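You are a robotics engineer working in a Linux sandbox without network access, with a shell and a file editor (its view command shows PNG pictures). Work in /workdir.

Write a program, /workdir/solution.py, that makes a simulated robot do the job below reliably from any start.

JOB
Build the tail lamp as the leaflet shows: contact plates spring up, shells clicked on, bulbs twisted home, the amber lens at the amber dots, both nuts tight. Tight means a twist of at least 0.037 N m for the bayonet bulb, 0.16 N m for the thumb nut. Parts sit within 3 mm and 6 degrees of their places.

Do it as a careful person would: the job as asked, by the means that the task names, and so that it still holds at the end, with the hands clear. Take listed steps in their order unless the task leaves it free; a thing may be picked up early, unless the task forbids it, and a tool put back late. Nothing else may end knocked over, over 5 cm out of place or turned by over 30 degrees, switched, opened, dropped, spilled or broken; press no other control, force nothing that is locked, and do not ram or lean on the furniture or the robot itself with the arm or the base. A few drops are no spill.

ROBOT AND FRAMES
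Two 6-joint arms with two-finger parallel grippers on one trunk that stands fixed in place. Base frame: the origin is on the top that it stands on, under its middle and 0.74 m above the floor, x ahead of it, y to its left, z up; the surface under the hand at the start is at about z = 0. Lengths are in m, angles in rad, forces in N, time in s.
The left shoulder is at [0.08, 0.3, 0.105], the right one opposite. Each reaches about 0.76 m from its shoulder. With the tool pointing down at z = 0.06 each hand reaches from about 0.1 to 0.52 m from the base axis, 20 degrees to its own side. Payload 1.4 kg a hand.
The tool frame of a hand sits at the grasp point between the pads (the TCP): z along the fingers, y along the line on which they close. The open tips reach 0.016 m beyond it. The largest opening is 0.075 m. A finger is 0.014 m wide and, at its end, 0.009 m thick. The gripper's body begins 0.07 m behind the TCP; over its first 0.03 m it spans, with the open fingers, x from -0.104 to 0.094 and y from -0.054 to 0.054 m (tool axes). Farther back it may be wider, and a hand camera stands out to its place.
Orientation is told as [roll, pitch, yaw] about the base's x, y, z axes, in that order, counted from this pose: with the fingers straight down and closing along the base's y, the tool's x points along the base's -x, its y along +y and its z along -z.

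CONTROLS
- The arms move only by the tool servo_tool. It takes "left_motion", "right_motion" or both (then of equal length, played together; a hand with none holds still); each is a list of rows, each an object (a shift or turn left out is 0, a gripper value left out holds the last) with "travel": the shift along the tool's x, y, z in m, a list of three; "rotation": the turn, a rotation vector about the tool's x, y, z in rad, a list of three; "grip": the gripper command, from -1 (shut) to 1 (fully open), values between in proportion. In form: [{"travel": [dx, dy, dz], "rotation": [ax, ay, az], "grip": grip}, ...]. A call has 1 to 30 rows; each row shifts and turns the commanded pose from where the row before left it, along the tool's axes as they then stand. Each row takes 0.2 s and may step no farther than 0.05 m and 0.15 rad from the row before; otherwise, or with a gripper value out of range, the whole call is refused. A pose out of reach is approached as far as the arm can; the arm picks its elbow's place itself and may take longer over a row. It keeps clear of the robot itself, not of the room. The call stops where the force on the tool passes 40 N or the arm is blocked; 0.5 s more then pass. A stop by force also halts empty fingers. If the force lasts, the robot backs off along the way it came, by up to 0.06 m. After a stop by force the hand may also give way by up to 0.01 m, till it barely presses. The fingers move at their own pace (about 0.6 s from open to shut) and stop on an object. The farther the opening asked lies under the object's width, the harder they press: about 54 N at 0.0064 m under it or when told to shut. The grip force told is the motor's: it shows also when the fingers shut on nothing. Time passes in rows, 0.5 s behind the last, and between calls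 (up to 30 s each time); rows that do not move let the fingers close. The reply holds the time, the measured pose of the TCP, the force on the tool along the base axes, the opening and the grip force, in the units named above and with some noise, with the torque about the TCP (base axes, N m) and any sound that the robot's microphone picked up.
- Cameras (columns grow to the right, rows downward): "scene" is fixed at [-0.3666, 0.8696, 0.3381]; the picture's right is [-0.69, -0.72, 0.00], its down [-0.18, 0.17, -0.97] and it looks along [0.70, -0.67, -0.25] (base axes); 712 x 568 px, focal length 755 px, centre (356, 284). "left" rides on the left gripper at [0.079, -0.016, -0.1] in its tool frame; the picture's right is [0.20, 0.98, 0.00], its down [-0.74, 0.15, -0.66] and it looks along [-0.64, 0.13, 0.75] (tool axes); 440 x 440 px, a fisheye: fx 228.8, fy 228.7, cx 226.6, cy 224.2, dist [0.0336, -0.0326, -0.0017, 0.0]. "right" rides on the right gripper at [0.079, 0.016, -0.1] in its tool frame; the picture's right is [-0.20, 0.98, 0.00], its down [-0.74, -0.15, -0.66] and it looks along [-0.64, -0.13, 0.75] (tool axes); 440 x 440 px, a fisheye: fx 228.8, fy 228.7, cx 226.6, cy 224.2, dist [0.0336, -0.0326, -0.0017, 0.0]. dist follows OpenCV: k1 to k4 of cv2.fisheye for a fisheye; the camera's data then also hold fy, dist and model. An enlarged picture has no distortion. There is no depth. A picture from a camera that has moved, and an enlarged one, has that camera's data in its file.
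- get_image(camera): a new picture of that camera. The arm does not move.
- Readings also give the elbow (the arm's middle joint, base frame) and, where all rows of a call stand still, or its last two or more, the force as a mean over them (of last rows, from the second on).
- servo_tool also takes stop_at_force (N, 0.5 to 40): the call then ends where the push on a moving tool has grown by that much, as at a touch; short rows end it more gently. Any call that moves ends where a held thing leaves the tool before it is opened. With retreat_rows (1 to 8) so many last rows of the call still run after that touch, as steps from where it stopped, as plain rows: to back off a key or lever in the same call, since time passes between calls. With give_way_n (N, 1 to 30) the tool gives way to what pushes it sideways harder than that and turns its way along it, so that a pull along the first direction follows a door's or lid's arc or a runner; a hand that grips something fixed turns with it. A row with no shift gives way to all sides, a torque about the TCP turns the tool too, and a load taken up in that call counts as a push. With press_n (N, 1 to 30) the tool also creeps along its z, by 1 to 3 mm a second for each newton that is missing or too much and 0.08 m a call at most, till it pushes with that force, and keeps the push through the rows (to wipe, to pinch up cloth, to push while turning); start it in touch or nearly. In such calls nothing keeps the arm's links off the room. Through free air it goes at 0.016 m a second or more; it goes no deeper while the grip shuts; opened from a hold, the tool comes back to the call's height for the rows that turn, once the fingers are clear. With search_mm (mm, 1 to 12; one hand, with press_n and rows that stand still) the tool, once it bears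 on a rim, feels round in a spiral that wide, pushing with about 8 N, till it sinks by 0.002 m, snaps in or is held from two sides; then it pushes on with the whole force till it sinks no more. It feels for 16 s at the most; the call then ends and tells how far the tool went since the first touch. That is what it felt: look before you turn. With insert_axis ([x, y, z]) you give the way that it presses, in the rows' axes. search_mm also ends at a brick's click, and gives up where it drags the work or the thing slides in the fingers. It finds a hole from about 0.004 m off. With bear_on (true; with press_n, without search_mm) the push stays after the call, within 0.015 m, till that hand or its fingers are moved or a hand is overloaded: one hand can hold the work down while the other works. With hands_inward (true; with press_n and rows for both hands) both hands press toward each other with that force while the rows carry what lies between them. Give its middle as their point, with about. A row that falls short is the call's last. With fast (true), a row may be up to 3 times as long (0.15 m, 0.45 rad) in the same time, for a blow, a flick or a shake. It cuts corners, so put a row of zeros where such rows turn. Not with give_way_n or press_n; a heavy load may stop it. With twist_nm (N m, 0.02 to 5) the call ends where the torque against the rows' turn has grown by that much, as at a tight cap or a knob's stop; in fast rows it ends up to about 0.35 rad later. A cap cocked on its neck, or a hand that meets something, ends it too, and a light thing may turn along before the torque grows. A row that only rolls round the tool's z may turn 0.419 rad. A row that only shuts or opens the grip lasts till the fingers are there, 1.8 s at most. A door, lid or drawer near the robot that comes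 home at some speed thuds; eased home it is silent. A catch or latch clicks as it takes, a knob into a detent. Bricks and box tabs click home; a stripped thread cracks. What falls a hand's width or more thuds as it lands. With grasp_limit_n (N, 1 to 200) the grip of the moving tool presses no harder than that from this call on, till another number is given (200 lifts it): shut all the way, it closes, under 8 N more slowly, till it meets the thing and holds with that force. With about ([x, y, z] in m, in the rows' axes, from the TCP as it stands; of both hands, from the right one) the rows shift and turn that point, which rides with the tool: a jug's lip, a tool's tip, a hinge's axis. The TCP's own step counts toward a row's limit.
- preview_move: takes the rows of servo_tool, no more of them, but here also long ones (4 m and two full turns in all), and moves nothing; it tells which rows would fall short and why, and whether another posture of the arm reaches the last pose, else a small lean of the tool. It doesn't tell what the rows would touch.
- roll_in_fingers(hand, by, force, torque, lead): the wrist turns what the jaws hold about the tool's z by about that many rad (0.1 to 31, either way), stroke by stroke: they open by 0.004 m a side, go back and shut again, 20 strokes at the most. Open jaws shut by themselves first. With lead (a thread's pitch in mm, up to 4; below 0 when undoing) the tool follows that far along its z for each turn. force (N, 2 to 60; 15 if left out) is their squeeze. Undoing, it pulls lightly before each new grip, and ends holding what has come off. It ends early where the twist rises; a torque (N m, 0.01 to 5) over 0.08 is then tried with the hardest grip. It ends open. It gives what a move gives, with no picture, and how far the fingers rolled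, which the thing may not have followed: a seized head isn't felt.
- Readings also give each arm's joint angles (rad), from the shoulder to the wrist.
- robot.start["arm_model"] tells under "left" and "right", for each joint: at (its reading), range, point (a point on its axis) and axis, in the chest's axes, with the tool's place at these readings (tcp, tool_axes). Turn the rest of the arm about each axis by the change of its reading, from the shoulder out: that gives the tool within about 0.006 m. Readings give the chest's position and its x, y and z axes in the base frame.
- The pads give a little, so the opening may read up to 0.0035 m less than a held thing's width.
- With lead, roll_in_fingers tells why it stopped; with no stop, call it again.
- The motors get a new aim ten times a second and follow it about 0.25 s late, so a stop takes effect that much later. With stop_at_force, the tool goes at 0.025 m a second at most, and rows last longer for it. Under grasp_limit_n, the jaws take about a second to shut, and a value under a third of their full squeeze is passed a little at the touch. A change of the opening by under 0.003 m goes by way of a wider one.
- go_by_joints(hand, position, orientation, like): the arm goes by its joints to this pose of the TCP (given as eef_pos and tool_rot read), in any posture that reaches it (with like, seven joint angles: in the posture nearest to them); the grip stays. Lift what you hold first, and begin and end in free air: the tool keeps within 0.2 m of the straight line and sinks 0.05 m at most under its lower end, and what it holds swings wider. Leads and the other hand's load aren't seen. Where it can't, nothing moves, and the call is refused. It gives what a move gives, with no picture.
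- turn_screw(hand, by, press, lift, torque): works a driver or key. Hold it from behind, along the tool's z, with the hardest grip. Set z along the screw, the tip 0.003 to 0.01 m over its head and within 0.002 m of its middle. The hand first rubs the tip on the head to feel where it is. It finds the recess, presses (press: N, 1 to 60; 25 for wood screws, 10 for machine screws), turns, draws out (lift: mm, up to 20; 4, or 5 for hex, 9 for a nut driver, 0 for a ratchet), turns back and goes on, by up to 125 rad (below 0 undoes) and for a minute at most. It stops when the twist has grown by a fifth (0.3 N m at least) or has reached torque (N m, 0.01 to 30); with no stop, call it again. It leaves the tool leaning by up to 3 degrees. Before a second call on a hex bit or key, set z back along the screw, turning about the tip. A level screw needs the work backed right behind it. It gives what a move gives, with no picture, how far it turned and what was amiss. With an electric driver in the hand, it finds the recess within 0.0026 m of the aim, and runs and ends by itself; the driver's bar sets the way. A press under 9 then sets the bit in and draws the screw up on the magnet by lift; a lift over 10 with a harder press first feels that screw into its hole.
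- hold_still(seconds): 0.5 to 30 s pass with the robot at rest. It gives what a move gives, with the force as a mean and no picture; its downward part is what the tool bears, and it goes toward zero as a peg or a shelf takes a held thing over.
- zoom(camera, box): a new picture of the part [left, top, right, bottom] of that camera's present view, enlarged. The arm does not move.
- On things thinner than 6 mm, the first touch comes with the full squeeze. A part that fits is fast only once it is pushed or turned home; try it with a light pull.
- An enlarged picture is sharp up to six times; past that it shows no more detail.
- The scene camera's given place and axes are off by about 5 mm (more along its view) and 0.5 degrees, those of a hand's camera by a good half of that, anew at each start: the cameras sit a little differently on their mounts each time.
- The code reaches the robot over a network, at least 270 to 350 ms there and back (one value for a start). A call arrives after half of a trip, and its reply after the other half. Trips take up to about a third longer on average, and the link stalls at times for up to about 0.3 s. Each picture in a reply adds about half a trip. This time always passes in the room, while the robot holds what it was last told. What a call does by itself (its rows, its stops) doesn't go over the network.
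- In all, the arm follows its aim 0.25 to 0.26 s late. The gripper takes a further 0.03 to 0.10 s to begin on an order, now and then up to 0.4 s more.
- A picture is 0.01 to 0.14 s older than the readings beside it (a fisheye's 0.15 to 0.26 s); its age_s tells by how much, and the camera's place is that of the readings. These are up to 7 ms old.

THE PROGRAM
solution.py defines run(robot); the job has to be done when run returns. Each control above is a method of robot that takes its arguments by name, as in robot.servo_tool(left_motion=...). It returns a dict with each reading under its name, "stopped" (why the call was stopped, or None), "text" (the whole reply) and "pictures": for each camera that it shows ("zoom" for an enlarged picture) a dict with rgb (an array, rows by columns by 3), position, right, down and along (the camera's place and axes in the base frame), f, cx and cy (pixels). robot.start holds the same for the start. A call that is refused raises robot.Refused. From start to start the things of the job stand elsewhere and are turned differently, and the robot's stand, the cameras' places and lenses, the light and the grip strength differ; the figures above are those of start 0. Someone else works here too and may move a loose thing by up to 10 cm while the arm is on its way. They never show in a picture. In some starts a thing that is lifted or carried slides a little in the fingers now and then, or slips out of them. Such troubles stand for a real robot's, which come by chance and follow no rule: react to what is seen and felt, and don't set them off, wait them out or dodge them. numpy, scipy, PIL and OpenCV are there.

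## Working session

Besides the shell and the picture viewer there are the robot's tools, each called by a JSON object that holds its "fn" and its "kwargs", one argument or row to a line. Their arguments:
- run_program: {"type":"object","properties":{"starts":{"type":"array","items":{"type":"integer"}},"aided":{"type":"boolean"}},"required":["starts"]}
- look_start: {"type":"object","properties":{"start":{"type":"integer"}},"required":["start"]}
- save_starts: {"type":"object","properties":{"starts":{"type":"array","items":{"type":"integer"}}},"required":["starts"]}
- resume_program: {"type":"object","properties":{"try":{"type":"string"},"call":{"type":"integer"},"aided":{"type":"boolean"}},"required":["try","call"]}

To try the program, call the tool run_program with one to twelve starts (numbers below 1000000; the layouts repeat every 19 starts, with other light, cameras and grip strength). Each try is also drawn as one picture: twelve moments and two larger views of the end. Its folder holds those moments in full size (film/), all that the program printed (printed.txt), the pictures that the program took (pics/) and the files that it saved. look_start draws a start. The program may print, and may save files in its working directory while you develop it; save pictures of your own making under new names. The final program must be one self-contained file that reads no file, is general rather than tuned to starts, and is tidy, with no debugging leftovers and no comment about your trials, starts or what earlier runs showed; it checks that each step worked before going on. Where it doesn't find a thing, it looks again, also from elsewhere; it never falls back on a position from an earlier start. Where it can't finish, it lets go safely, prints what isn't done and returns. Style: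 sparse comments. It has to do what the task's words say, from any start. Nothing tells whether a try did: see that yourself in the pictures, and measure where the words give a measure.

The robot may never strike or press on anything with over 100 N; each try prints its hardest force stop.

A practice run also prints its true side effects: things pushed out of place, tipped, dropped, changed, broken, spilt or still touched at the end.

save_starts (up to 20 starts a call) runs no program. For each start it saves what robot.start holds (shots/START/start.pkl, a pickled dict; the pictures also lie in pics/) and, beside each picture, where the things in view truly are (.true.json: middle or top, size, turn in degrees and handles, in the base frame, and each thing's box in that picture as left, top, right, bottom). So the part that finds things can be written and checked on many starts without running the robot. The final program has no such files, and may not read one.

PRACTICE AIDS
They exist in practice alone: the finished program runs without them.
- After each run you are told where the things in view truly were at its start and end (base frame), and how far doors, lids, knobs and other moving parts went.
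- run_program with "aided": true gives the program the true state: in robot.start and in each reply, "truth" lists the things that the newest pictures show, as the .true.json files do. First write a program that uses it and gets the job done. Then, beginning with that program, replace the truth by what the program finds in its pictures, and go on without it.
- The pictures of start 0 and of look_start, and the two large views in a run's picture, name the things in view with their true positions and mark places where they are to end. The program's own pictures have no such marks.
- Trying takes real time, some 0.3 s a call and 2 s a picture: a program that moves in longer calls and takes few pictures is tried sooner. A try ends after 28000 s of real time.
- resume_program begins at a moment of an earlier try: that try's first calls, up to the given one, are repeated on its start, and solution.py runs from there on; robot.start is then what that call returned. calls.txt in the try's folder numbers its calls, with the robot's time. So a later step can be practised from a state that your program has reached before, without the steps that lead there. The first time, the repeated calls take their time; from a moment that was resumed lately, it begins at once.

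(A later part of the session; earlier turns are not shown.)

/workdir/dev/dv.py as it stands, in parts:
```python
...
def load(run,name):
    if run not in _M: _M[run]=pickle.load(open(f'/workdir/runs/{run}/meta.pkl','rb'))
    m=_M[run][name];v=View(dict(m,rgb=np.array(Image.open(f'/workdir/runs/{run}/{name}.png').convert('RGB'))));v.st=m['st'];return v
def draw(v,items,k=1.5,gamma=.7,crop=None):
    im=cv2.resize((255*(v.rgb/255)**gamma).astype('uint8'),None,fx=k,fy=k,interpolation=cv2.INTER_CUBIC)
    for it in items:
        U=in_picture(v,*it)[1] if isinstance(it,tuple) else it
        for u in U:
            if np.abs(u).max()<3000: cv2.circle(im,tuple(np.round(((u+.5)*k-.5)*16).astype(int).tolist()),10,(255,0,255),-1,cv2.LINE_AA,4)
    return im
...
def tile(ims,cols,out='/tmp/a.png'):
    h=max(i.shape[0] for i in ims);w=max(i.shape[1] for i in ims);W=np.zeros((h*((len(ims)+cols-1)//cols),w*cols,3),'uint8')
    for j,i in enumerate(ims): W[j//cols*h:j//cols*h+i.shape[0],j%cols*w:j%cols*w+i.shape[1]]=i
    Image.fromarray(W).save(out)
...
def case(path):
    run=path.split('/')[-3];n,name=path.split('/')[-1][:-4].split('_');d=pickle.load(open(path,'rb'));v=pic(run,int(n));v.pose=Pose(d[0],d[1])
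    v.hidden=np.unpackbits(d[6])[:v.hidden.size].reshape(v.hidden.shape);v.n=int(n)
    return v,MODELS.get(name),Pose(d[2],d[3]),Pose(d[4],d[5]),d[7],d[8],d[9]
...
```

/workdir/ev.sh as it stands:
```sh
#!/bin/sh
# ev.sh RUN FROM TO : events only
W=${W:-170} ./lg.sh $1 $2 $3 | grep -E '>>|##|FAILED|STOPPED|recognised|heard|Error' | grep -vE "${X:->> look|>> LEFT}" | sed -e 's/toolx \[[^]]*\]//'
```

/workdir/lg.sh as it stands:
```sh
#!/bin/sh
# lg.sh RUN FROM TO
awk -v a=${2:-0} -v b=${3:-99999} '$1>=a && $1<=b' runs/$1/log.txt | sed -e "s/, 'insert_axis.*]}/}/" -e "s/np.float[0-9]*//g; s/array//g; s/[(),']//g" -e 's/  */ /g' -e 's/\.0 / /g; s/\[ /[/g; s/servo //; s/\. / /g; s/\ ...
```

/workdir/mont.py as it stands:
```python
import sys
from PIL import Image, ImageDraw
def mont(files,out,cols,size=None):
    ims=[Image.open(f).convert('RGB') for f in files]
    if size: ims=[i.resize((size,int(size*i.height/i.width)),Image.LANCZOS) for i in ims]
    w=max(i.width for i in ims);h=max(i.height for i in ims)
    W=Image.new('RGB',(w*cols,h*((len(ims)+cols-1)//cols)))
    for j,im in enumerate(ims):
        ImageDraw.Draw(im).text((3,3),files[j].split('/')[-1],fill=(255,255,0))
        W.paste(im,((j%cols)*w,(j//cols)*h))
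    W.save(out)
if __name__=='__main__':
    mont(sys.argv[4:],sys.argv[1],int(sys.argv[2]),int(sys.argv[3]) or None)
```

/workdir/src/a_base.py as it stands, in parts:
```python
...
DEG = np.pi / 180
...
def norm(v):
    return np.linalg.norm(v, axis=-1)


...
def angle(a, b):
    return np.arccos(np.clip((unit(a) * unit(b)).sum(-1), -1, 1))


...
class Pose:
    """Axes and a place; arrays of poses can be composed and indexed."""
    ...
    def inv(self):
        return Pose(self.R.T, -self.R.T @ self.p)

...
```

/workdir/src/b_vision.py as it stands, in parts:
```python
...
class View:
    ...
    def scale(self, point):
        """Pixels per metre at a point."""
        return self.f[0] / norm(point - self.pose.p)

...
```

```bash
cd /workdir; W=170 ./lg.sh 028_start1 143 200 | grep -vE "fit Bezel 0.[0-6]|sync" | awk '!(/fit Bezel/ && p==$1){print} {if(/fit Bezel/)p=$1}' | head -70; cat src/k_examine.py | sed -n 60,140p
```

```text
143 r 6 t315 [467.9 -101.9 40.9] F [1 0 -4] Tz0.01 w57 
144 fit Bezel 0.85 201 [468.9 -98.1 30.5] d [-0.1 -0.6 -1.2 -0 -0.4 -0.1]
145 r 19 t322 [261.5 147.9 105.5] F [4 6 1] Tz0.11 w57 
146 fit Lamp 0.00 0 [351.8 153.7 0 ] d [0 0 0 0 0 0.]
146 fit Bezel 0.88 209 [262.1 151.8 95.1] d [-0.1 -0.2 0.1 -0 -0.2 -0 ]
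146 >> look bezel 0 r est [-89.7 -0.5 95.1] tilt 1 true 1 66 16 0 0 0 16 0 0 -66 16 0
147 r 10 t327 [353 152 96.2] F [-8 -10 -5] Tz-0.09 w57 
148 r 8 t330 [352.1 149.5 77.4] F [8 11 1] Tz-0.02 w57 
149 fit Lamp 0.00 0 [354.8 152.1 -1.3] d [3 -1.6 -1.3 0.1 -0.3 -0.1]
149 fit Bezel 0.85 201 [352.4 153.1 66.9] d [-0 0.1 -0.1 0 0.3 -0 ]
149 >> look bezel 0 r est [0.5 -0.7 66.9] tilt 1 true -3 1 62 -89 2 0 66 16 0 0 0 16 0 0 -66 16 0
150 r 4 t333 [352.1 150.6 70.4] F [7 11 2] Tz0.00 w57 
151 fit Lamp 1.00 35 [354 151.9 -1.6] d [2.2 -1.8 -1.6 -0.1 -0.2 -0.3]
151 fit Bezel 0.82 193 [350.1 154.9 61.7] d [0 -0.1 0.1 0 0.4 0 ]
151 >> look bezel 0 r est [-1.1 2.2 61.7] tilt 1 true -2 2 55 -90 1 0 66 16 0 0 0 16 0 0 -66 16 0
152 r 5 t337 [351.5 150.5 67.6] F [-2 0 -2] Tz-0.03 w57 
153 r 5 t339 [351.3 150.2 67.7] F [4 5 2] Tz-0.02 w57 
153 settled [0 0.7 1.8 0.3 -0 -0 ] lead [0.2 -0.4 0.8 0.2 -0.1 -0 ]
154 r 28 t346 [351.8 151.1 66.5] F [-5 -7 -2] Tz0.00 w57 {press_n: 2} 
156 fit Lamp 1.00 36 [351.5 152.2 -0.5] d [0.3 -0.4 -0.5 -0.1 -0 -0.1]
156 fit Bezel 0.76 164 [352.5 155.5 57.3] d [0.1 0.4 -0 -0.3 0.2 -0 ]
156 >> look bezel 0 r est [1.5 3 57.3] tilt 1 true 0 2 54 -90 0 0 67 16 0 0 0 16 0 0 -66 16 0
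157 r 28 t355 [351.7 152.1 67 ] F [-1 -2 4] Tz0.01 w57 {press_n: 2} 
159 fit Lamp 1.00 37 [350.7 152.5 0.1] d [-0.4 -0.1 0.1 -0 0 -0 ]
159 fit Bezel 0.77 168 [353.1 156.4 57.5] d [-0 -0 0 -0.9 0.1 -0 ]
159 >> look bezel 0 r est [2 3.8 57.5] tilt 0 true 1 2 53 -90 1 0 66 16 0 1 0 16 0 1 -66 16 0
160 r 28 t365 [352.1 152.6 67.1] F [-6 -9 -2] Tz0.01 w57 {press_n: 2} 
162 fit Lamp 1.00 38 [350.6 152.8 0.3] d [-0.6 0.2 0.3 0 0.1 0.1]
162 fit Bezel 0.73 158 [353.7 156.3 57.1] d [0 -0.2 0.1 -0.7 0.2 -0 ]
162 >> look bezel 0 r est [2.6 3.5 57.1] tilt 0 true 2 2 53 -90 1 1 66 16 0 1 0 16 0 0 -66 16 0
163 r 28 t374 [352.4 152.4 65.8] F [4 3 9] Tz0.02 w57 {press_n: 2} 
165 fit Lamp 1.00 38 [350.8 152.8 0.1] d [-0.4 0 0.1 -0 0 0 ]
165 fit Bezel 0.75 162 [353.6 156.9 56.5] d [0 -0.1 0 0.1 0 -0 ]
165 >> look bezel 0 r est [2.4 4 56.5] tilt 0 true 2 2 54 -90 0 1 66 16 0 0 0 16 0 0 -66 16 0
166 r 28 t384 [352.6 152.8 65.2] F [3 4 9] Tz-0.03 w57 {press_n: 2} 
168 fit Lamp 1.00 38 [351.3 152.7 -0.1] d [0.1 -0.1 -0.1 -0 -0 -0 ]
168 fit Bezel 0.76 164 [353.6 156.8 56.4] d [-0 -0.1 0.1 -0.4 0 0 ]
168 >> look bezel 0 r est [2.4 4 56.4] tilt 1 true 2 2 54 -90 0 0 66 16 0 1 0 16 0 0 -66 16 0
169 r 28 t394 [352.4 153.3 66.6] F [-6 -9 -3] Tz0.06 w57 {press_n: 2} 
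171 fit Lamp 1.00 39 [351.3 152.7 -0.1] d [0.1 -0 -0.1 -0 -0 -0 ]
171 fit Bezel 0.78 169 [353.5 157.7 58.4] d [-0 0.1 0.2 -0.8 0.3 -0 ]
171 >> look bezel 0 r est [2.3 4.9 58.4] tilt 0 true 2 3 55 -90 0 0 66 16 0 0 0 16 0 0 -66 16 0
172 r 28 t404 [352 153.1 65.6] F [4 3 8] Tz0.02 w57 {press_n: 2} 
174 fit Lamp 1.00 38 [350.7 152.8 0.2] d [-0.5 -0 0.2 -0 0.1 0 ]
174 fit Bezel 0.76 162 [353.4 157.5 56.7] d [0 -0.1 -0.1 -0.2 -0.1 -0 ]
174 >> look bezel 0 r est [2.2 4.6 56.7] tilt 1 true 2 3 53 -90 1 0 66 16 0 0 0 16 0 0 -66 16 0
175 r 28 t413 [352.6 153.1 64.9] F [4 1 10] Tz0.02 w57 {press_n: 2} 
177 fit Lamp 1.00 39 [351.3 152.8 -0.1] d [0.1 -0.1 -0.1 -0 -0 -0 ]
177 fit Bezel 0.75 162 [353.4 157.3 56.3] d [0 -0.2 0.1 -0.6 0 -0 ]
177 >> look bezel 0 r est [2.2 4.4 56.3] tilt 0 true 2 3 53 -90 1 1 66 16 0 0 0 16 0 0 -66 16 0
178 r 28 t423 [352.6 152.9 66.3] F [-7 -10 -2] Tz0.05 w57 {press_n: 2} 
180 fit Lamp 1.00 38 [351.3 152.8 -0.1] d [0.1 -0.1 -0.1 -0 -0 -0 ]
180 fit Bezel 0.73 160 [353.1 157.7 57.7] d [-0 0.2 0.1 -0.5 0.1 -0 ]
180 >> look bezel 0 r est [1.9 4.9 57.7] tilt 1 true 1 3 54 -90 1 0 66 16 0 0 0 16 0 0 -66 16 0
181 r 28 t432 [352.1 153.3 66.1] F [4 4 7] Tz0.00 w57 {press_n: 2} 
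183 fit Lamp 1.00 38 [350.9 152.9 0.1] d [-0.3 0.1 0.1 -0 0 0 ]
183 fit Bezel 0.79 170 [353.3 157.5 56.7] d [-0.1 0.2 -0.1 -0 -0.3 0 ]
183 >> look bezel 0 r est [2.1 4.6 56.7] tilt 0 true 1 3 53 -90 1 0 66 16 0 0 0 16 0 -1 -66 16 0
184 >> STUCK bezel 0 r est [2.1 4.6 56.7] tilt 0 true 1 3 53 -90 1 0 66 16 0 0 0 16 0 -1 -66 16 0
185 r 4 t438 [351 147.6 67.5] F [7 9 0] Tz0.07 w57 
186 fit Lamp 1.00 37 [351.9 152.8 0.1] d [0.6 -0.1 0.1 0 -0.1 -0.1]
186 >> look bezel 0 r est [0.1 -0.8 57.5] tilt 0 true -1 -2 52 -90 1 0 65 16 1 1 0 16 0 0 -66 16 0
187 r 3 t441 [350.5 148.7 66.9] F [6 6 3] Tz0.09 w57 
187 settled [-0.6 -0.2 1.5 -0.1 0 -0 ] lead [0.7 0.4 1.4 0.4 -0.2 0.1]
188 r 28 t448 [352.4 150.4 64.6] F [-4 -4 2] Tz0.03 w57 {press_n: 2} 
190 fit Lamp 1.00 39 [351.5 152.5 -0.4] d [0.3 -0.3 -0.4 -0.1 -0 -0.1]
190 fit Bezel 0.72 154 [352.7 155.1 56.4] d [-0 -0.1 0.1 -0.3 -0.1 -0 ]
190 >> look bezel 0 r est [1.5 2.3 56.4] tilt 1 true 0 1 54 -90 1 -1 65 16 0 0 0 16 0 -1 -66 16 0
191 r 28 t457 [351.2 151.6 65.1] F [-6 -8 -2] Tz0.05 w57 {press_n: 2} 
193 fit Lamp 1.00 39 [351 152.7 0 ] d [-0.1 -0 0 -0 0 -0 ]
    else:
        guesses = [(kind, pose) for kind in KINDS if kind.shade == blob.shade for pose in round_guesses(view, kind, blob.place)]
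        scores = [slide_edges(view, kind.model, pose, 9 * size, 0.6 * size)[1] + (pose.z[2] > 0.9) for kind, pose in guesses]
        fits = []
        for kind, pose in [guesses[i] for i in np.argsort(scores)[::-1][:6]]:
            sway = 1 * DEG + 6 * DEG * EZ * (abs(pose.z[2]) < 0.9)
            fits.append((kind, locate(view, kind.model, pose, spread([0.01, 0.01, 0.004], sway), 0.01, 0.012)))
    return max(fits, key=lambda pair: merit(pair[1]), default=(None, Fit(None, 0.0, 0, None)))


def sight_thing(arm, thing, across, least=0.42, askew=False):
    """Looks closely at a thing that lies where it is believed, give or take across, and corrects its pose."""
    view = arm.unblocked(arm.look() if thing.kind is FRAME else arm.zoom(thing.points, across + 4 * MM), thing)
    doubt = arm.belief.doubt(arm.belief.slopes(arm.hand, view.q, lambda x: thing.pose))
    tilt = (0.5 if thing.pose.z[2] > 0.999 and not askew else 3) * DEG
    spin = (0.5 if isinstance(thing.model, Round) and thing.upright else 6) * DEG
    doubt += np.diag([across, across, (3 if askew else 1.5) * MM, tilt, tilt, spin]) ** 2
    fit = locate(view, thing.model, thing.pose, np.linalg.inv(doubt), across, 2 * np.sqrt(doubt[2, 2]))
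    if fit.share > least:
        thing.pose = fit.pose
    return fit.share > least


def sight_held(arm, view=None, known=False):
    """Measures how the held thing sits in the fingers, between which it may have slid or swung."""
    thing = arm.held
    thing.pose = arm.tool @ arm.grasp
    view = arm.unblocked(view or (arm.look() if thing.kind is FRAME else arm.zoom(thing.points, 9 * MM)), thing)
    tool = arm.belief.tool(arm.hand, view.q)
    axes = np.kron(np.eye(2), tool.R)

    def prior(slide, swing):
        return axes @ spread([slide, 0.7 * MM, slide], [1 * DEG, swing, 1 * DEG]) @ axes.T
    best = locate(view, thing.model, tool @ arm.grasp, prior((1 if known else 2.5) * MM, 1.5 * DEG), 4 * MM, 4 * MM)
    if best.share < 0.6 or thing.kind is FRAME:
        pinch = Pose(p=EZ * 9 * MM)
        for swing in np.radians([0, -5, 5, -10, 10, -18, 18] + [-28, 28, -40, 40] * (thing.kind is not FRAME)):
            pose = tool @ pinch @ Pose(rot(EY * swing)) @ pinch.inv @ arm.grasp
            fit = locate(view, thing.model, pose, prior(5 * MM, 4 * DEG), 10 * MM, 5 * MM * (swing == 0))
            if fit.count > 1.1 * best.count and fit.share > best.share:
                best = fit
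    if best.share > 0.35:
        arm.grasp, thing.pose = tool.inv @ best.pose, best.pose
    return best.share > 0.35


def unclaimed_blobs(cell, arm, view, thing):
    """Blobs of a thing's colour near where it was that are no other thing's, the nearest first."""
    def claimed(blob):
        gap = min(norm(flat(blob.place - thing.middle)), 0.03)
        return any(norm(flat(blob.place - other.middle)) < gap for other in cell.things
                   if other.kind.shade == blob.shade and other is not thing)
    found = [blob for blob in blobs(view, shades(view, arm.table)) if blob.shade == thing.kind.shade
             and norm(blob.place - thing.middle) < 0.14 and plausible(cell, blob.shade, blob.place) and not claimed(blob)]
    return sorted(found, key=lambda blob: norm(blob.place - thing.middle))


def examine(cell, thing):
    """Looks at a thing, from several sides if need be, till its kind and pose are sure; forgets it if they are not."""
    used, thing.sure = [], False
    for _ in range(3 if thing.votes > 0.4 else 1):
        arm, tool = cell.viewpoint(thing.middle, 0.08, used)
        cell.engage(arm)
        used.append(tool(arm.belief.mounts[arm.hand].p))
        with contextlib.suppress(Failed):
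            arm.travel(tool, OPENING)
        if thing.kind is FRAME:
            thing.sure = sight_thing(arm, thing, 0.03, 0.55)
        else:
            for blob in unclaimed_blobs(cell, arm, arm.unblocked(arm.look(), thing), thing)[:2]:
                view = arm.zoom(blob.place[None], np.hypot(thing.model.radius, thing.model.height / 2) + 0.012)
                kind, fit = recognise(arm.unblocked(view, thing), arm.table, blob)
                if fit.share > 0.5:
                    thing.kind, thing.pose, thing.sure = kind, fit.pose, True
                    break
        if thing.sure:
            if angle(thing.pose.z, EZ) < 6 * DEG:
                thing.pose.R = turn_onto(thing.pose.z, EZ) @ thing.pose.R
            thing.votes = 1.0
            return
    cell.things.remove(thing)
```

```bash
cd /workdir; for s in 11 13 15 16 17; do echo "== $s"; X='>> look|>> LEFT|>> turned|>> stroke|recognised|## examine|>> sits True|entered .*lens|## take .*lens.*final|bezel|offset|recover' W=135 ./ev.sh 028_start$s 0 999 | sed 's/thumb_nut/nut/; s/ est / /'; done; W=190 ./lg.sh 028_start5 483 490 | grep -v " fit "
```

```text
== 11
0 ## survey
46 >> amp 5.5
71 >> pressed amber_lens 66 r [0.6 0.4 17.2] tilt 0 true 0 1 16 -164 1
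86 FAILED in take the red lens is not where it was
92 ## take red lens [459.3 194.3 30.6] tilt 0 left cost 4.9 lean 0 to [255 111 -0.] 0
114 FAILED in take the red lens is not where it was
124 FAILED in take the red lens is not where it was
126 STOPPED budget red lens
151 >> pressed white_lens -66 r [14.2 -0.9 19.1] tilt 3 true 6 -8 23 -169 1
530 STOPPED budget thumb nut
== 13
0 ## survey
46 >> amp 8
70 >> pressed amber_lens 66 r [-0.2 0.8 16.2] tilt 0 true -1 -1 16 -92 1
104 >> pressed red_lens 0 r [-0.6 2.6 18.2] tilt 1 true 0 0 16 -83 1
139 >> pressed white_lens -66 r [0.3 -2.9 15.6] tilt 1 true 1 -1 16 -30 0
226 ## take thumb nut [320.9 -516.2 7.6] tilt 0 right cost 1.1 lean 0 final
246 >> pressed nut 125 r [0.5 -1.2 35.1] tilt 0 true 0 -1 36 8 3
248 >> STUCK nut 125 r [1 9.2 36.4] tilt 0 true 1 8 37 8 3
255 >> pressed nut 125 r [0 -1.1 34.9] tilt 0 true 0 -1 36 8 4
260 >> STUCK nut 125 r [-0.8 8.5 37.6] tilt 3 true -1 6 39 7 1
269 >> pressed nut 125 r [0.8 -1.3 34.6] tilt 0 true 0 -3 36 8 4
274 >> STUCK nut 125 r [-0.8 9.1 36.7] tilt 5 true -1 7 38 7 1
283 >> pressed nut 125 r [-0.4 -0.6 35 ] tilt 0 true -1 -2 36 8 4
288 >> STUCK nut 125 r [-0.1 4.7 33.6] tilt 1 true 0 0 35 7 1
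288 FAILED in run the thumb nut does not go into its place
298 ## take thumb nut [344.3 -76.2 7.6] tilt 0 right cost 1.2 lean 0 final
316 >> pressed nut 125 r [0.5 0.6 33.1] tilt 0 true 2 -3 36 13 1
318 >> STUCK nut 125 r [0.6 9.4 32.9] tilt 1 true 3 4 36 13 1
327 >> pressed nut 125 r [-1 -1.1 33 ] tilt 0 true 0 -5 36 13 2
332 >> STUCK nut 125 r [-1.2 8.5 35.6] tilt 3 true -1 5 38 12 1
341 >> pressed nut 125 r [0 0.6 34.3] tilt 0 true 0 -3 36 13 3
346 >> STUCK nut 125 r [0.8 10.2 37.2] tilt 4 true 0 7 39 12 1
353 >> pressed nut 125 r [-0.8 -0.4 34.5] tilt 0 true 0 -4 36 12 3
358 >> STUCK nut 125 r [-3.5 10.1 37.2] tilt 5 true -4 7 38 11 1
358 FAILED in run the thumb nut does not go into its place
368 ## take thumb nut [273.1 -637.6 7.6] tilt 0 right cost 1.2 lean 0 final
388 >> pressed nut 125 r [0.2 -1.4 32.7] tilt 0 true 1 -5 36 109 2
390 >> STUCK nut 125 r [0.2 10.8 33.4] tilt 0 true 1 7 37 109 2
397 >> pressed nut 125 r [-0.5 -1.5 33 ] tilt 0 true 0 -5 36 108 2
402 >> STUCK nut 125 r [-0.1 7.1 35.6] tilt 4 true 0 3 38 107 1
411 >> pressed nut 125 r [-0.7 -1.6 34.2] tilt 0 true -1 -4 36 109 3
416 >> STUCK nut 125 r [-2 7.8 35.1] tilt 5 true -3 5 37 108 2
424 >> pressed nut 125 r [-0.2 -0.7 34.7] tilt 0 true 0 -3 36 108 3
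429 >> STUCK nut 125 r [-3.7 10.1 36.8] tilt 5 true -4 7 38 108 1
429 FAILED in run the thumb nut does not go into its place
439 ## take thumb nut [331 20.5 7.6] tilt 0 right cost 1.6 lean 0 final
458 >> pressed nut -125 r [0.5 -1 31 ] tilt 0 true -1 0 34 -22 0
461 >> entered nut -125 r [0.5 -1.8 30.8] tilt 0 true -1 0 34 -22 0
550 >> tight True
553 STOPPED budget thumb nut
== 15
0 ## survey
46 >> amp 3.5
70 >> pressed amber_lens 66 l [-1.8 -0.7 16.4] tilt 0 true -1 0 16 59 0
98 >> pressed red_lens 0 l [-0.1 -0 15 ] tilt 0 true -1 0 16 178 0
126 >> pressed white_lens -66 l [0.2 -1 20.9] tilt 0 true 0 -2 21 -69 1
475 ## take thumb nut [177.2 -45.3 7.6] tilt 0 left cost 2.8 lean 0 final
494 >> pressed nut 125 l [-0.4 1 30.6] tilt 0 true 0 0 34 -143 0
497 >> entered nut 125 l [-0.8 1.5 31.3] tilt 1 true 0 -1 34 -148 1
575 >> tight True
578 STOPPED budget thumb nut
== 16
0 ## survey
44 >> amp 5.5
67 >> pressed amber_lens 66 l [-0.8 0.9 13.5] tilt 0 true 0 2 16 -92 1
98 >> pressed red_lens 0 l [-0.2 2.4 14.2] tilt 1 true 1 0 16 -54 0
129 >> pressed white_lens -66 l [-0.3 0.1 17 ] tilt 0 true 1 -1 16 19 1
220 ## take thumb nut [348.5 1.3 7.6] tilt 0 left cost 2.2 lean 0 final
239 >> pressed nut 125 l [0.2 0 34.3] tilt 0 true 2 -3 36 73 2
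241 >> STUCK nut 125 l [-0.2 10.7 35 ] tilt 1 true 2 7 37 73 2
248 >> pressed nut 125 l [-0.6 -0.6 34.3] tilt 0 true 1 -2 36 73 3
253 >> STUCK nut 125 l [-1.7 9.9 34.9] tilt 5 true 0 5 36 76 2
261 >> pressed nut 125 l [-0.1 -0.6 34.7] tilt 0 true 2 -4 36 75 3
267 >> entered nut 125 l [-1.6 2.2 33.3] tilt 3 true 1 -1 34 75 0
380 >> tight True
387 ## take thumb nut [391.5 -123.3 7.6] tilt 0 right cost 5.4 lean 0 to [348 -63 0.] 0
406 ## take thumb nut [348.4 -64.6 7.6] tilt 0 left cost 1.3 lean 0 final
428 >> pressed nut -125 l [-0.3 -0.3 38.3] tilt 0 true 0 1 40 155 3
430 >> STUCK nut -125 l [-1 -11.7 38 ] tilt 0 true 0 -11 39 155 3
437 >> pressed nut -125 l [-1.1 0.1 38 ] tilt 0 true -1 0 40 155 3
442 >> STUCK nut -125 l [-1.2 -13.3 37.6] tilt 2 true 0 -13 39 155 5
451 >> pressed nut -125 l [-0.3 0.3 38.1] tilt 0 true 0 0 39 155 4
457 >> entered nut -125 l [-1.2 -0.7 33.6] tilt 3 true -1 0 34 153 5
509 FAILED in turn the left hand did not get where it was sent
516 FAILED in advance the thumb nut cannot be reached
525 STOPPED budget thumb nut
== 17
0 ## survey
46 >> amp 8
69 >> pressed amber_lens 66 l [0.3 -0.3 15.5] tilt 0 true -1 0 16 106 2
98 >> pressed red_lens 0 l [1.1 -3.8 15.1] tilt 1 true 0 0 16 160 0
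126 >> pressed white_lens -66 l [0.7 -0.5 16.6] tilt 1 true 0 0 16 -30 0
315 ## take thumb nut [330.3 -63.1 7.6] tilt 0 left cost 2.8 lean 0 final
335 >> pressed nut 125 l [-1.2 0.6 32.3] tilt 0 true 0 0 34 -122 0
337 >> STUCK nut 125 l [0.6 7.7 34.8] tilt 2 true 1 5 37 -122 1
345 >> pressed nut 125 l [-0.5 0.5 32.3] tilt 0 true 0 0 34 -120 0
350 >> STUCK nut 125 l [-1.2 10.8 32.6] tilt 2 true 1 6 36 -119 1
357 >> pressed nut 125 l [-1.3 -0.2 32.7] tilt 0 true 1 -3 36 -117 1
362 >> STUCK nut 125 l [-1.4 12.8 32.3] tilt 3 true 0 8 37 -115 1
370 >> pressed nut 125 l [-0.5 -0.8 32.2] tilt 0 true 1 -5 36 -115 2
375 >> STUCK nut 125 l [1.2 8.7 34.7] tilt 3 true 1 7 37 -113 2
375 FAILED in run the thumb nut does not go into its place
386 ## take thumb nut [330 -65.8 7.6] tilt 0 left cost 2.8 lean 0 final
406 >> pressed nut 125 l [0.1 -0.4 31 ] tilt 0 true 2 -3 37 -112 1
408 >> STUCK nut 125 l [0.2 11.1 32 ] tilt 1 true 2 7 37 -113 1
416 >> pressed nut 125 l [0.1 -0.2 31.3] tilt 0 true 2 -3 36 -112 1
422 >> entered nut 125 l [-2.7 3.3 29.6] tilt 2 true 0 -1 34 -112 1
545 >> tight True
548 STOPPED budget thumb nut
483 >> pressed thumb_nut -125 r est [0.3 -0.6 32.8] tilt 0 true 0 0 34 144 0
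484 r 6 t1246 [358.4 -29.3 53 ] F [6 8 0] Tz-0.08 w22.3 
485 r 3 t1248 [356.7 -25.7 52.7] F [-5 -6 -3] Tz0.10 w22.4 
486 >> entered thumb_nut -125 r est [-0.2 -0.4 33.3] tilt 1 true 0 0 35 144 0
487 r 30 t1253 [348 -21.6 53.5] F [14 -5 6] Tz0.11 w22.4 {twist_nm: 0.18 press_n: 4} [right hand out of reach approached as far as the arm can: row 16 row 16: joint 6 at its end 1 is at the 
488 sync r [353.4 -23.6 54.3] 
488 FAILED in turn the right hand did not get where it was sent
489 r 1 t1255 [352.7 -22.9 54.1] F [1 1 0] Tz-0.04 w36.6 
490 r 8 t1258 [351.6 -25.7 82.1] F [4 4 1] Tz-0.04 w36.6 
490 ## recover
```

```bash
cd /workdir; W=150 ./lg.sh 028_start2 425 441; ls runs/028_start2/fit | awk -F_ '$1>=425 && $1<=440' | grep jpg
```

```text
425 fit nut 0.72 102 [405.2 -597.5 -1.4] d [0.2 -0.3 0.2 -0.1 0.1 -0 ]
426 r 4 t1135 [404.1 -597.2 18.5] F [0 0 2] Tz0.04 w45.9 
427 r 1 t1137 [405 -598.3 17.6] F [-2 2 0] Tz0.05 w22.2 {grasp_limit_n: 35} 
428 r 6 t1139 [405.8 -598.1 37.6] F [0 0 -4] Tz0.00 w22.2 
429 fit nut 0.87 86 [408.1 -596.5 15.9] d [1.2 1.3 -0.7 -0.8 0.7 0 ]
430 r 19 t1145 [374.3 -418.9 77.7] F [6 -4 1] Tz0.07 w22.2 
431 fit Lamp 0.99 115 [370.4 -295.6 -0.6] d [-2 -1 -0.6 -0.1 0.2 0.2]
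432 fit stud 0.61 84 [374.4 -419.2 0 ] d [-0 0.2 0 0 -0 0 ]
432 fit nut 0.93 91 [376.3 -419.3 56.3] d [0.1 -0.1 -0.1 0.1 0.2 0 ]
432 >> look thumb_nut -125 r est [1.9 0 56.3] tilt 0 true -1 2 61 -105 1
433 r 5 t1149 [372.3 -418.6 66.2] F [4 -1 1] Tz-0.04 w22.2 
434 fit Lamp 1.00 109 [371 -294.7 -0.2] d [-0.9 -0.3 -0.2 -0.1 0.1 0 ]
435 fit stud 0.86 12 [374.3 -419.3 -0.1] d [-0.1 -0.1 -0.1 0 -0 -0 ]
435 fit nut 0.92 90 [373.5 -419.5 44.5] d [0.1 -0 0.1 -0 -0.1 0 ]
435 >> look thumb_nut -125 r est [-0.8 -0.2 44.5] tilt 0 true -4 2 50 -105 0
436 r 4 t1152 [372 -417.8 60.5] F [-2 -1 1] Tz-0.04 w22.2 
436 settled [-0.6 -0.1 -1.2 -0.1 0.1 0.1] lead [0.6 0.5 1.2 -0.1 -0.1 -0 ]
437 r 12 t1156 [371.5 -417.6 52.5] F [1 -1 9] Tz-0.06 w22.2 {press_n: 4} 
438 sync r [371.5 -417.5 53 ] 
439 >> pressed thumb_nut -125 r est [-1.1 0 31.8] tilt 0 true -5 2 37 -105 0
440 r 6 t1160 [372.7 -429.3 54.3] F [-5 3 -1] Tz-0.06 w22.2 
441 >> STUCK thumb_nut -125 r est [-0.1 -11.7 33.1] tilt 0 true -3 -8 38 -105 0
425_nut.jpg
429_nut.jpg
431_Lamp.jpg
432_nut.jpg
432_stud.jpg
434_Lamp.jpg
435_nut.jpg
435_stud.jpg
```

```bash
cd /workdir; R=runs/028_start2/fit; python3 mont.py /tmp/a.png 4 400 $R/425_nut.jpg $R/429_nut.jpg $R/432_stud.jpg $R/435_nut.jpg $R/434_Lamp.jpg $R/326_nut.jpg $R/501_nut.jpg $R/523_nut.jpg 2>&1 | tail -1; ls $R | grep -E "^(32|50|52).*nut.jpg"; grep -n "class Round" -A62 src/c_models.py
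```

```text
FileNotFoundError: [Errno 2] No such file or directory: 'runs/028_start2/fit/523_nut.jpg'
323_nut.jpg
326_nut.jpg
501_nut.jpg
522_nut.jpg
10:class Round(Model):
11-    """A turned part: its outer profile as (radius, height) pairs from the foot up, and the circles that show."""
12-
13-    def __init__(self, profile, circles, bore=(0, 0), change=ANY, rough=0.0, scale=1.0):
14-        self.radii, self.heights = np.array(profile, float).T * MM
15-        self.radius, self.height = self.radii.max(), self.heights[-1]
16-        self.middle, self.scale = EZ * self.height / 2, scale
17-        self.circles, self.bore, self.change, self.rough = circles, np.array(bore) * MM, np.array(change), rough * MM
18-
19-    def contains(self, points):
20-        r, z = norm(points[..., :2]), points[..., 2]
21-        solid = r < np.interp(z, self.heights, self.radii, left=0, right=0) - 0.15 * MM
22-        return solid & ~((r < self.bore[0] + 0.15 * MM) & (z > self.bore[1]))
23-
24-    def sides(self, eye):
25-        r, z = self.radii + self.rough, self.heights
26-        parts = []
27-        for r0, z0, r1, z1 in zip(r, z, r[1:], z[1:]):
28-            if z1 - z0 < 0.2 * MM:
29-                continue
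30-            slope = (r1 - r0) / (z1 - z0)
31-            cosine = (r0 + slope * (eye[2] - z0)) / (norm(eye[:2]) + 1e-9)
32-            if abs(cosine) >= 1:
33-                continue
34-            count = int(np.hypot(r1 - r0, z1 - z0) / self.radius * 10) + 1
35-            for sign in (-1, 1):
36-                t = np.arctan2(eye[1], eye[0]) + sign * np.arccos(cosine)
37-                out = np.array([np.cos(t), np.sin(t), 0])
38-                parts.append(line((out * r0 + EZ * z0) / MM, (out * r1 + EZ * z1) / MM, count, out - slope * EZ))
39-        return parts
40-
41-    def rims(self, eye):
42-        """The stretches of the profile's corners that lie on the outline."""
43-        r, z = np.r_[0, self.radii, 0], np.r_[0, self.heights, self.height]
44-        parts = []
45-        for i in range(1, len(r) - 1):
46-            ring = circle((0, 0, z[i] / MM), r[i] / MM, int(20 + 44 * r[i] / self.radius))
47-            facing = [(((z[k + 1] - z[k]) * ring.outward - (r[k + 1] - r[k]) * EZ) * (eye - ring.points)).sum(1) > 0
48-                      for k in (i - 1, i)]
49-            convex = (r[i] - r[i - 1]) * (z[i + 1] - z[i]) > (r[i + 1] - r[i]) * (z[i] - z[i - 1])
50-            parts.append(select(ring, (facing[0] != facing[1]) & convex))
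51-        return parts
52-
53-    def edges(self, eye):
54-        creases = join([circle((0, 0, z), r, int(20 + 44 * r * MM / self.radius)) for r, z in self.circles])
55-        edges = join([creases] + self.sides(eye) + self.rims(eye))
56-        reach = np.linspace(0.15, 1, 24)[:, None] ** 2 * np.hypot(2 * self.radius, self.height)
57-        toward = unit(eye - edges.points)[:, None] * reach
58-        visible = ~self.contains(edges.points[:, None] + toward).any(1)
59-        grazing = ~self.contains(edges.points[:, None] - toward).any(1)
60-        visible[:len(creases.points)] &= ~grazing[:len(creases.points)]
61-        away = edges.points - self.middle
62-        normal = np.cross(edges.tangents, eye - edges.points)
63-        outward = unit(normal * np.sign((normal * away).sum(1))[:, None])
64-        return select(Edges(edges.points, edges.tangents, outward, grazing[:, None] * self.change), visible)
65-
66-    def solids(self):
67-        rings = [spokes(20) * r + EZ * z for r, z in zip(self.radii, self.heights)]
68-        return [np.vstack(pair) for pair in zip(rings, rings[1:])]
69-
70-
71-class Plate(Model):
72-    """The contact plate: a black disc with copper rivets and an upright T-shaped spring in the plane x = -3."""
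```

```bash
cd /workdir; R=runs/028_start2/fit; python3 mont.py /tmp/a.png 4 400 $R/425_nut.jpg $R/429_nut.jpg $R/432_stud.jpg $R/435_nut.jpg $R/434_Lamp.jpg $R/326_nut.jpg $R/501_nut.jpg $R/522_nut.jpg 2>&1 | tail -1; grep -nE "^(NUT|STUD|BULB|LENS|SHELL)" -A3 src/c_models.py; sed -n '/^def fit_edges/,$p' src/b_vision.py
```

```text
127:STUDS = (125, -125)
128-
129-
130-class Lamp(Model):
--
187:SHELL = Round([(18.5, 0), (19, 0.5), (19, 19.75), (17.2, 22.1), (10.5, 22.11), (10.5, 33.7)],
188-              [(19, 0.5), (19, 19.75), (17.2, 22.1), (10.5, 33.7), (8.05, 32.7)], bore=(9, 20), scale=0.987)
189:LENS = Round([(26, 0), (26, 6.9), (23.07, 6.91), (22.58, 34), (21.27, 40), (19.95, 45), (17.2, 50), (14.5, 54),
190-              (10.2, 57.5), (5.7, 60), (0, 61.2)], [(26, 0), (26, 6.9)], scale=1.005)
191:BULB = Round([(6.3, 0), (7.5, 0.8), (7.5, 17.8), (7.2, 18.3)]
192-             + [(9.57 * np.cos(t), 27 + 9.57 * np.sin(t)) for t in np.radians([-20, 0, 20, 40, 60, 80, 90])],
193-             [(7.5, 0.8), (7.5, 17.8)])
194:NUT = Round([(7.7, 0), (7.7, 3.79), (10.6, 3.8), (11.6, 4.8), (11.6, 15.1)],
195-            [(3.43, 0), (7.7, 0), (11.6, 4.8), (11.6, 15.1), (3.43, 15.1)], bore=(3.43, 0), rough=0.35)
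196:STUD = Round([(3, 28), (3, 36.5), (2.5, 37)], [(2.5, 37)])
197-PLATE, BEZEL, LAMP = Plate(), Bezel(), Lamp()
198-
199-
def fit_edges(views, model, pose, prior, reach=8.0, mean=None):
    """Moves the model onto the views' edges, held to mean (else its first pose) by the information prior."""
    mean, near = mean or pose, max(1.0, model.rough * views[0].scale(pose.p))
    for reach in np.geomspace(max(reach, 2 * near), 2 * near, 7):
        rows, offsets, weights, total = [], [], [], 0
        for view in views:
            points, u, normals, change = in_picture(view, model, pose)
            if len(u) == 0:
                continue
            offset, strength = find_edges(view, model, u, normals, change, reach)
            slope = np.column_stack([((view.pixels(points + e * 1e-5) - u) * normals).sum(1) for e in np.eye(3)]) * 1e5
            rows.append(np.hstack([slope, np.cross(points - pose.p, slope)]))
            offsets.append(offset)
            weights.append(np.minimum(strength / (3 * model.faintest), 1))
            total += len(u)
        if total < 8:
            return Fit(pose, 0.0, 0, np.zeros((6, 6)))
        J, offset, weight = np.vstack(rows), np.concatenate(offsets), np.concatenate(weights)
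        step = np.zeros(6)
        for width in reach * np.array([0.8, 0.5, 0.35, 0.3]):
            w = weight / (1 + ((offset - J @ step) / width) ** 2) ** 2 / (0.75 * reach) ** 2
            info = J.T @ (J * w[:, None])
            step = np.linalg.solve(info + prior, J.T @ (w * offset) - prior @ pose.minus(mean))
        pose = pose.moved(step)
    count = int(((np.abs(offset - J @ step) < near) & (weight > 0)).sum())
    return Fit(pose, count / total, count, info)


def slide_edges(view, model, pose, reach, step=2.0):
    """The shift in the picture (pixels) at which the model's edges match best, and its score."""
    _, u, normals, change = in_picture(view, model, pose)
    if len(u) < 8:
        return np.zeros(2), 0.0
    grid = steps(reach, step)
    shifts = np.stack(np.meshgrid(grid, grid), -1).reshape(-1, 2)
    shifts = shifts[norm(shifts) <= reach + 0.01]
    every = slice(None, None, len(u) // 120 + 1)
    at, normals, change = u[every] + shifts[:, None], normals[every], change[every]
    image = cv2.GaussianBlur(edge_image(view, model), (0, 0), 0.6 * step)
    along = normals[:, ::-1] * [1, -1]
    across = contrast(sample(image, at - normals * step) - sample(image, at + normals * step), change)
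    stray = contrast(sample(image, at - along * step) - sample(image, at + along * step), ANY)
    score = (np.clip(across - stray, -2 * model.faintest, 5 * model.faintest) * view.shows(at)).mean(1)
    best = np.argmax(score)
    return shifts[best], score[best] / (5 * model.faintest)


def locate(view, model, pose, prior, across, deep=0.0, turn=0.0):
    """Searches for the model across and along the line of sight and round its own axis, then fits it."""
    middle = pose(model.middle)
    sight, scale = middle - view.pose.p, view.scale(middle)
    step = max(2.0, across * scale / 16, model.radius * scale / 40)
    slack = 1.5 * step / (model.radius * scale)
    tries = []
    for depth, spin in itertools.product(steps(deep, slack * norm(sight)), steps(turn, slack)):
        turned = pose @ Pose(rot(EZ * spin))
        shift, score = slide_edges(view, model, turned.shifted(unit(sight) * depth), across * scale, step)
        ray = view.rays(view.pixels(middle) + shift)
        tries.append((score, turned.shifted(ray * (norm(sight) + depth) - sight)))
    starts = [pose] + [start for _, start in sorted(tries, key=lambda t: -t[0])[:2]]
    fits = [fit_edges([view], model, start, prior, 2.5 * step, pose) for start in starts]
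    most = max(fit.count / (fit.share + 1e-9) for fit in fits)
    return max(fits, key=lambda fit: fit.share * most + fit.count)
```

View /tmp/a.png

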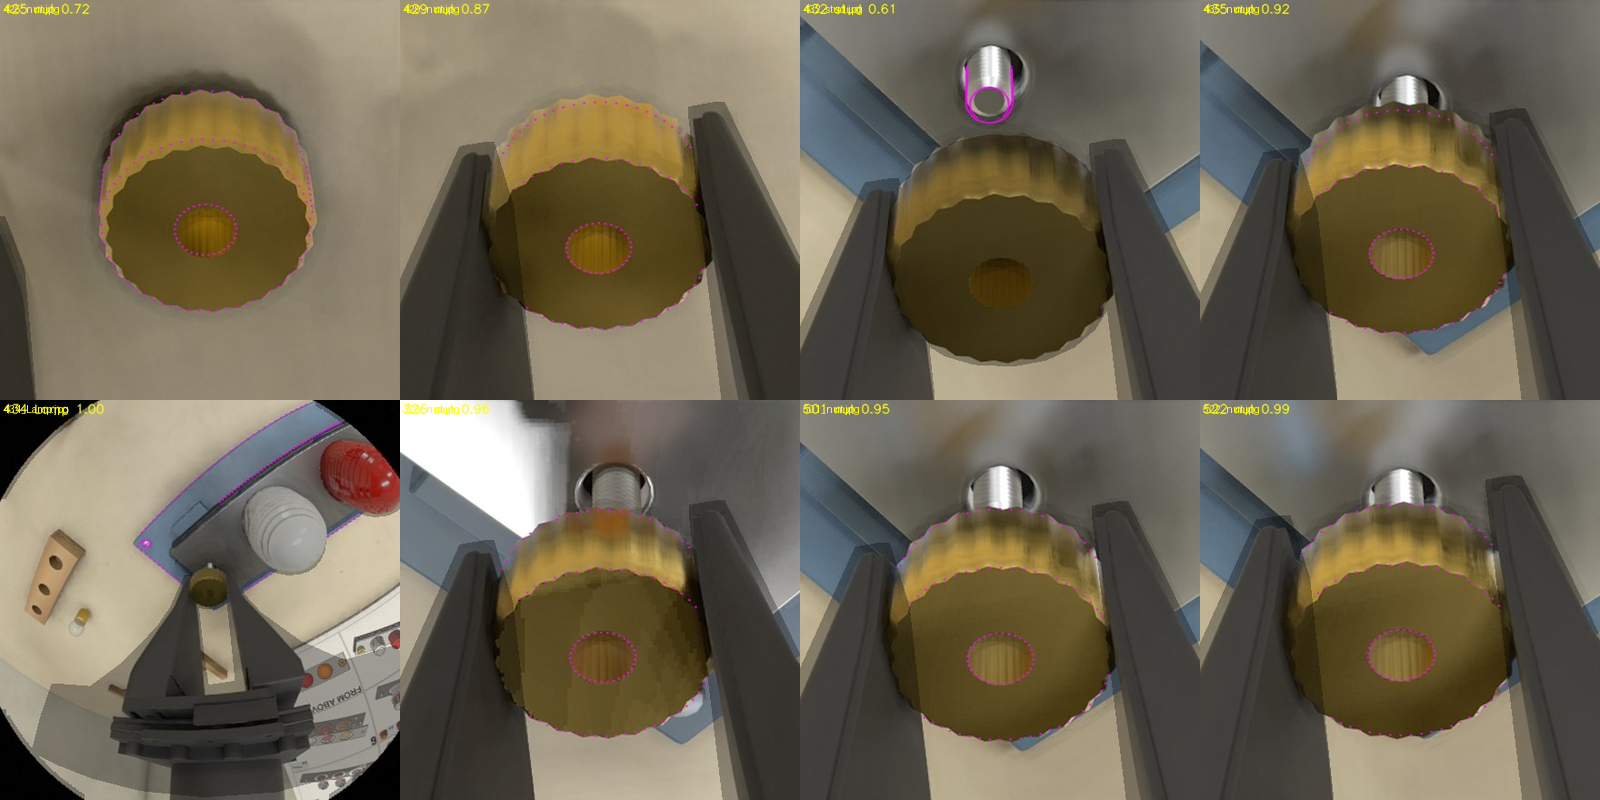

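```bash
cd /workdir; cat dev/dv.py; cat > dev/m42.py <<'E'
exec(open('/workdir/dev/dv.py').read())
import pickle
np.set_printoptions(precision=1,suppress=True,linewidth=200)
for n in ('314','316','319','323','326','423','425','429','432','435','501','522'):
    for f in glob.glob(f'/workdir/runs/028_start2/fit/{n}_nut.pkl'):
        R,p,fR,fp,*_=pickle.load(open(f,'rb'));c=Pose(R,p).inv@Pose(fR,fp)
        print(n,c.p*1000,norm(c.p)*1000,'axis',c.z*100,'axis-vs-sight %.1f'%(angle(c.z,-c.p)/DEG))
E
python3 dev/m42.py; ls runs/028_start2/pics | sed -n '200,206p'
```

```text
import sys,pickle,glob,json
from PIL import Image
for _f in sorted(glob.glob('/workdir/src/[a-y]_*.py')): exec(compile(open(_f).read(),_f,'exec'))
np.set_printoptions(linewidth=200,suppress=True,precision=2)
def rpy(r): return Rotation.from_euler('xyz',r).as_matrix()@TOOL_DOWN
_M={}
def load(run,name):
    if run not in _M: _M[run]=pickle.load(open(f'/workdir/runs/{run}/meta.pkl','rb'))
    m=_M[run][name];v=View(dict(m,rgb=np.array(Image.open(f'/workdir/runs/{run}/{name}.png').convert('RGB'))));v.st=m['st'];return v
def draw(v,items,k=1.5,gamma=.7,crop=None):
    im=cv2.resize((255*(v.rgb/255)**gamma).astype('uint8'),None,fx=k,fy=k,interpolation=cv2.INTER_CUBIC)
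    for it in items:
        U=in_picture(v,*it)[1] if isinstance(it,tuple) else it
        for u in U:
            if np.abs(u).max()<3000: cv2.circle(im,tuple(np.round(((u+.5)*k-.5)*16).astype(int).tolist()),10,(255,0,255),-1,cv2.LINE_AA,4)
    return im
def label(im,t): cv2.putText(im,str(t),(3,14),0,.45,(255,255,0),1,cv2.LINE_AA);return im
def tile(ims,cols,out='/tmp/a.png'):
    h=max(i.shape[0] for i in ims);w=max(i.shape[1] for i in ims);W=np.zeros((h*((len(ims)+cols-1)//cols),w*cols,3),'uint8')
    for j,i in enumerate(ims): W[j//cols*h:j//cols*h+i.shape[0],j%cols*w:j%cols*w+i.shape[1]]=i
    Image.fromarray(W).save(out)
def calib(make,g,obs,free,sig=1.0,iters=(6,5,4,3,3,2,2),report=True):
    """obs: list of [views,pose,prior,mean]; refines model parameters g[free] by scoring edge offsets."""
    g0=dict(g);g=dict(g)
    for L in iters:
        H=np.eye(len(free))/sig**2;b=np.array([(g0[a]-g[a]) for a in free])/sig**2
        for o in obs:
            views,pose,prior,mean=o[:4];mk=lambda g:make(g,*o[4:]);m=mk(g)
            f=fit_edges(views,m,pose,prior,L,mean);o[1]=pose=f.pose;A=np.zeros((6+len(free),)*2);c=np.zeros(6+len(free));A[:6,:6]=prior;c[:6]=-prior@pose.minus(mean)
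            for v in views:
                P,u,n,ch=in_picture(v,m,pose)
                if len(u)<5: continue
                off,s=find_edges(v,m,u,n,ch,L)
                sl=np.column_stack([((v.pixels(P+e*1e-5)-u)*n).sum(1) for e in np.eye(3)])*1e5;J=[sl,np.cross(P-pose.p,sl)]
                for a in free:
                    u2=in_picture(v,mk(dict(g,**{a:g[a]+1e-3})),pose)[1]
                    d=u2[np.argmin(norm(u[:,None]-u2[None]),1)]-u;d[norm(d)>.05]=0
                    J.append((d*n).sum(1)[:,None]*1e3)
                J=np.hstack(J);w=(s>0)/(1+(off/(L/3))**2)**2/1.0
                A+=J.T@(J*w[:,None]);c+=J.T@(w*off)
            S=A[6:,:6]@np.linalg.inv(A[:6,:6]);H+=A[6:,6:]-S@A[:6,6:];b+=c[6:]-S@c[:6];o.append if 0 else None
            o_share=f.share
        for a,x in zip(free,np.linalg.solve(H,b)): g[a]+=x
    if report: print({a:round(float(g[a]),2) for a in g})
    return g
MODELS=dict(shell=SHELL,lens=LENS,bulb=BULB,nut=NUT,stud=STUD,Plate=PLATE,Bezel=BEZEL,Lamp=LAMP)
def pic(run,n):
    calls=[int(l.split()[0]) for l in open(f'/workdir/runs/{run}/calls.txt') if l.split()[-1] in('zoom','get_image')]
    fs=[x for x in sorted(glob.glob(f'/workdir/runs/{run}/pics/*.png'),key=lambda x:int(x.split('/')[-1].split('_')[0]))];f=fs[calls.index(n)-len(calls)]
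    return View(dict(json.load(open(f[:-4]+'.json')),rgb=np.array(Image.open(f).convert('RGB'))))
def case(path):
    run=path.split('/')[-3];n,name=path.split('/')[-1][:-4].split('_');d=pickle.load(open(path,'rb'));v=pic(run,int(n));v.pose=Pose(d[0],d[1])
    v.hidden=np.unpackbits(d[6])[:v.hidden.size].reshape(v.hidden.shape);v.n=int(n)
    return v,MODELS.get(name),Pose(d[2],d[3]),Pose(d[4],d[5]),d[7],d[8],d[9]
SC=np.array([MM]*3+[DEG]*3)
319 [  2.6 -15.3 138.7] 139.58485597349878 axis [ -0.3  67.5 -73.8] axis-vs-sight 36.2
323 [  2.6 -15.3 138.7] 139.53841931136154 axis [ -0.2  68.  -73.3] axis-vs-sight 36.6
326 [  2.6 -15.3 138.6] 139.4413304714887 axis [ -0.2  68.2 -73.1] axis-vs-sight 36.7
423 [  3.7 -35.9 161.3] 165.27819535008834 axis [ -1.2  66.1 -75. ] axis-vs-sight 28.9
425 [  2.5 -23.6 144.4] 146.35471854928971 axis [ -0.7  65.9 -75.2] axis-vs-sight 31.9
429 [  2.3 -16.5 140.6] 141.57535993010828 axis [ -0.7  67.1 -74.2] axis-vs-sight 35.4
432 [  2.3 -16.5 140.8] 141.82205255292234 axis [ -0.7  67.3 -74. ] axis-vs-sight 35.6
435 [  2.3 -16.4 140.8] 141.8142971030569 axis [ -0.9  67.1 -74.1] axis-vs-sight 35.5
501 [  2.4 -15.3 137.6] 138.43475883433425 axis [ -0.6  67.4 -73.8] axis-vs-sight 36.1
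522 [  2.6 -12.7 135.2] 135.7809693413079 axis [  0.   67.4 -73.9] axis-vs-sight 37.0
277_right.png
281_right.json
281_right.png
284_right.json
284_right.png
287_right.json
287_right.png
```

```bash
cd /workdir; cat > dev/m43.py <<'E'
exec(open('/workdir/dev/dv.py').read())
ims=[]
for n in ('429','435','501'):
    v,m,fit,pri,*r=case(f'/workdir/runs/028_start2/fit/{n}_nut.pkl');print(v.size,v.scale(fit.p)/1000)
    ims.append(draw(v,[(m,fit)],k=660/v.size.max()))
tile(ims,3)
E
python3 dev/m43.py; sed -n '/^def in_picture/,/^def fit_edges/p' src/b_vision.py; sed -n 1,9p src/c_models.py; grep -n "^class Model" -A8 src/*.py
```

```text
[440 440] 9.478344258933598
[440 440] 9.334037731316066
[440 440] 9.693374780288087
def in_picture(view, model, pose):
    """A model's edges as a view shows them: points in space, pixels, outward normals and colour changes."""
    edges = model.edges(pose.inv(view.pose.p))
    points = pose(edges.points * model.scale)
    u = view.pixels(points)
    along = unit(view.pixels(points + edges.tangents @ pose.R.T * 1e-4) - u)
    normals = along[:, ::-1] * [1, -1]
    side = ((view.pixels(points + edges.outward @ pose.R.T * 1e-4) - u) * normals).sum(1)
    normals *= np.where(side < 0, -1, 1)[:, None]
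    keep = view.shows(u)
    return points[keep], u[keep], normals[keep], edges.change[keep]


def contrast(step, change):
    """How well a colour step from outside to inside fits the one expected."""
    grey = step.mean(-1, keepdims=True)
    free = norm(grey + 2.5 * (step - grey)) * 0.6
    return np.where(norm(change) > 0, (step * change).sum(-1), free)


def edge_image(view, model):
    return view.smooth / 80 if model.linear else view.log


def find_edges(view, model, u, normals, change, reach):
    """Along each normal: the offset of the best edge, and its strength (zero where there is none)."""
    s = np.arange(-reach - 1.5, reach + 1.6, 0.5)
    across = u[:, None] + normals[:, None] * s[:, None]
    along = normals[:, None, ::-1] * [1, -1]
    profile = sum(sample(edge_image(view, model), across + k * along) for k in (-1.2, 0, 1.2)) / 3
    response = contrast(profile[:, :-4] - profile[:, 4:], change[:, None])
    before, here, after, s = response[:, :-2], response[:, 1:-1], response[:, 2:], s[3:-3]
    peaks = np.where((here >= before) & (here > after), np.sqrt(np.clip(here, 0, 0.5)), 0)
    best = np.arange(len(u)), np.argmax(peaks * np.exp(-(s / reach) ** 2), 1)
    a, b, c = before[best], here[best], after[best]
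    offset = s[best[1]] + np.clip(0.25 * (a - c) / np.minimum(a - 2 * b + c, -1e-6), -0.3, 0.3)
    return offset, np.where((peaks[best] > 0) & (b > model.faintest), b, 0)


def spread(shift, turn):
    """An information matrix from standard deviations."""
    return np.diag(1 / np.r_[np.broadcast_to(shift, 3), np.broadcast_to(turn, 3)] ** 2)


def fit_edges(views, model, pose, prior, reach=8.0, mean=None):
# ---------------------------------------------------------------- the things (sizes in mm)

class Model:
    linear = False
    faintest = 0.035
    rough = 0.0
    scale = 1.0


src/c_models.py:3:class Model:
src/c_models.py-4-    linear = False
src/c_models.py-5-    faintest = 0.035
src/c_models.py-6-    rough = 0.0
src/c_models.py-7-    scale = 1.0
src/c_models.py-8-
src/c_models.py-9-
src/c_models.py-10-class Round(Model):
src/c_models.py-11-    """A turned part: its outer profile as (radius, height) pairs from the foot up, and the circles that show."""
```

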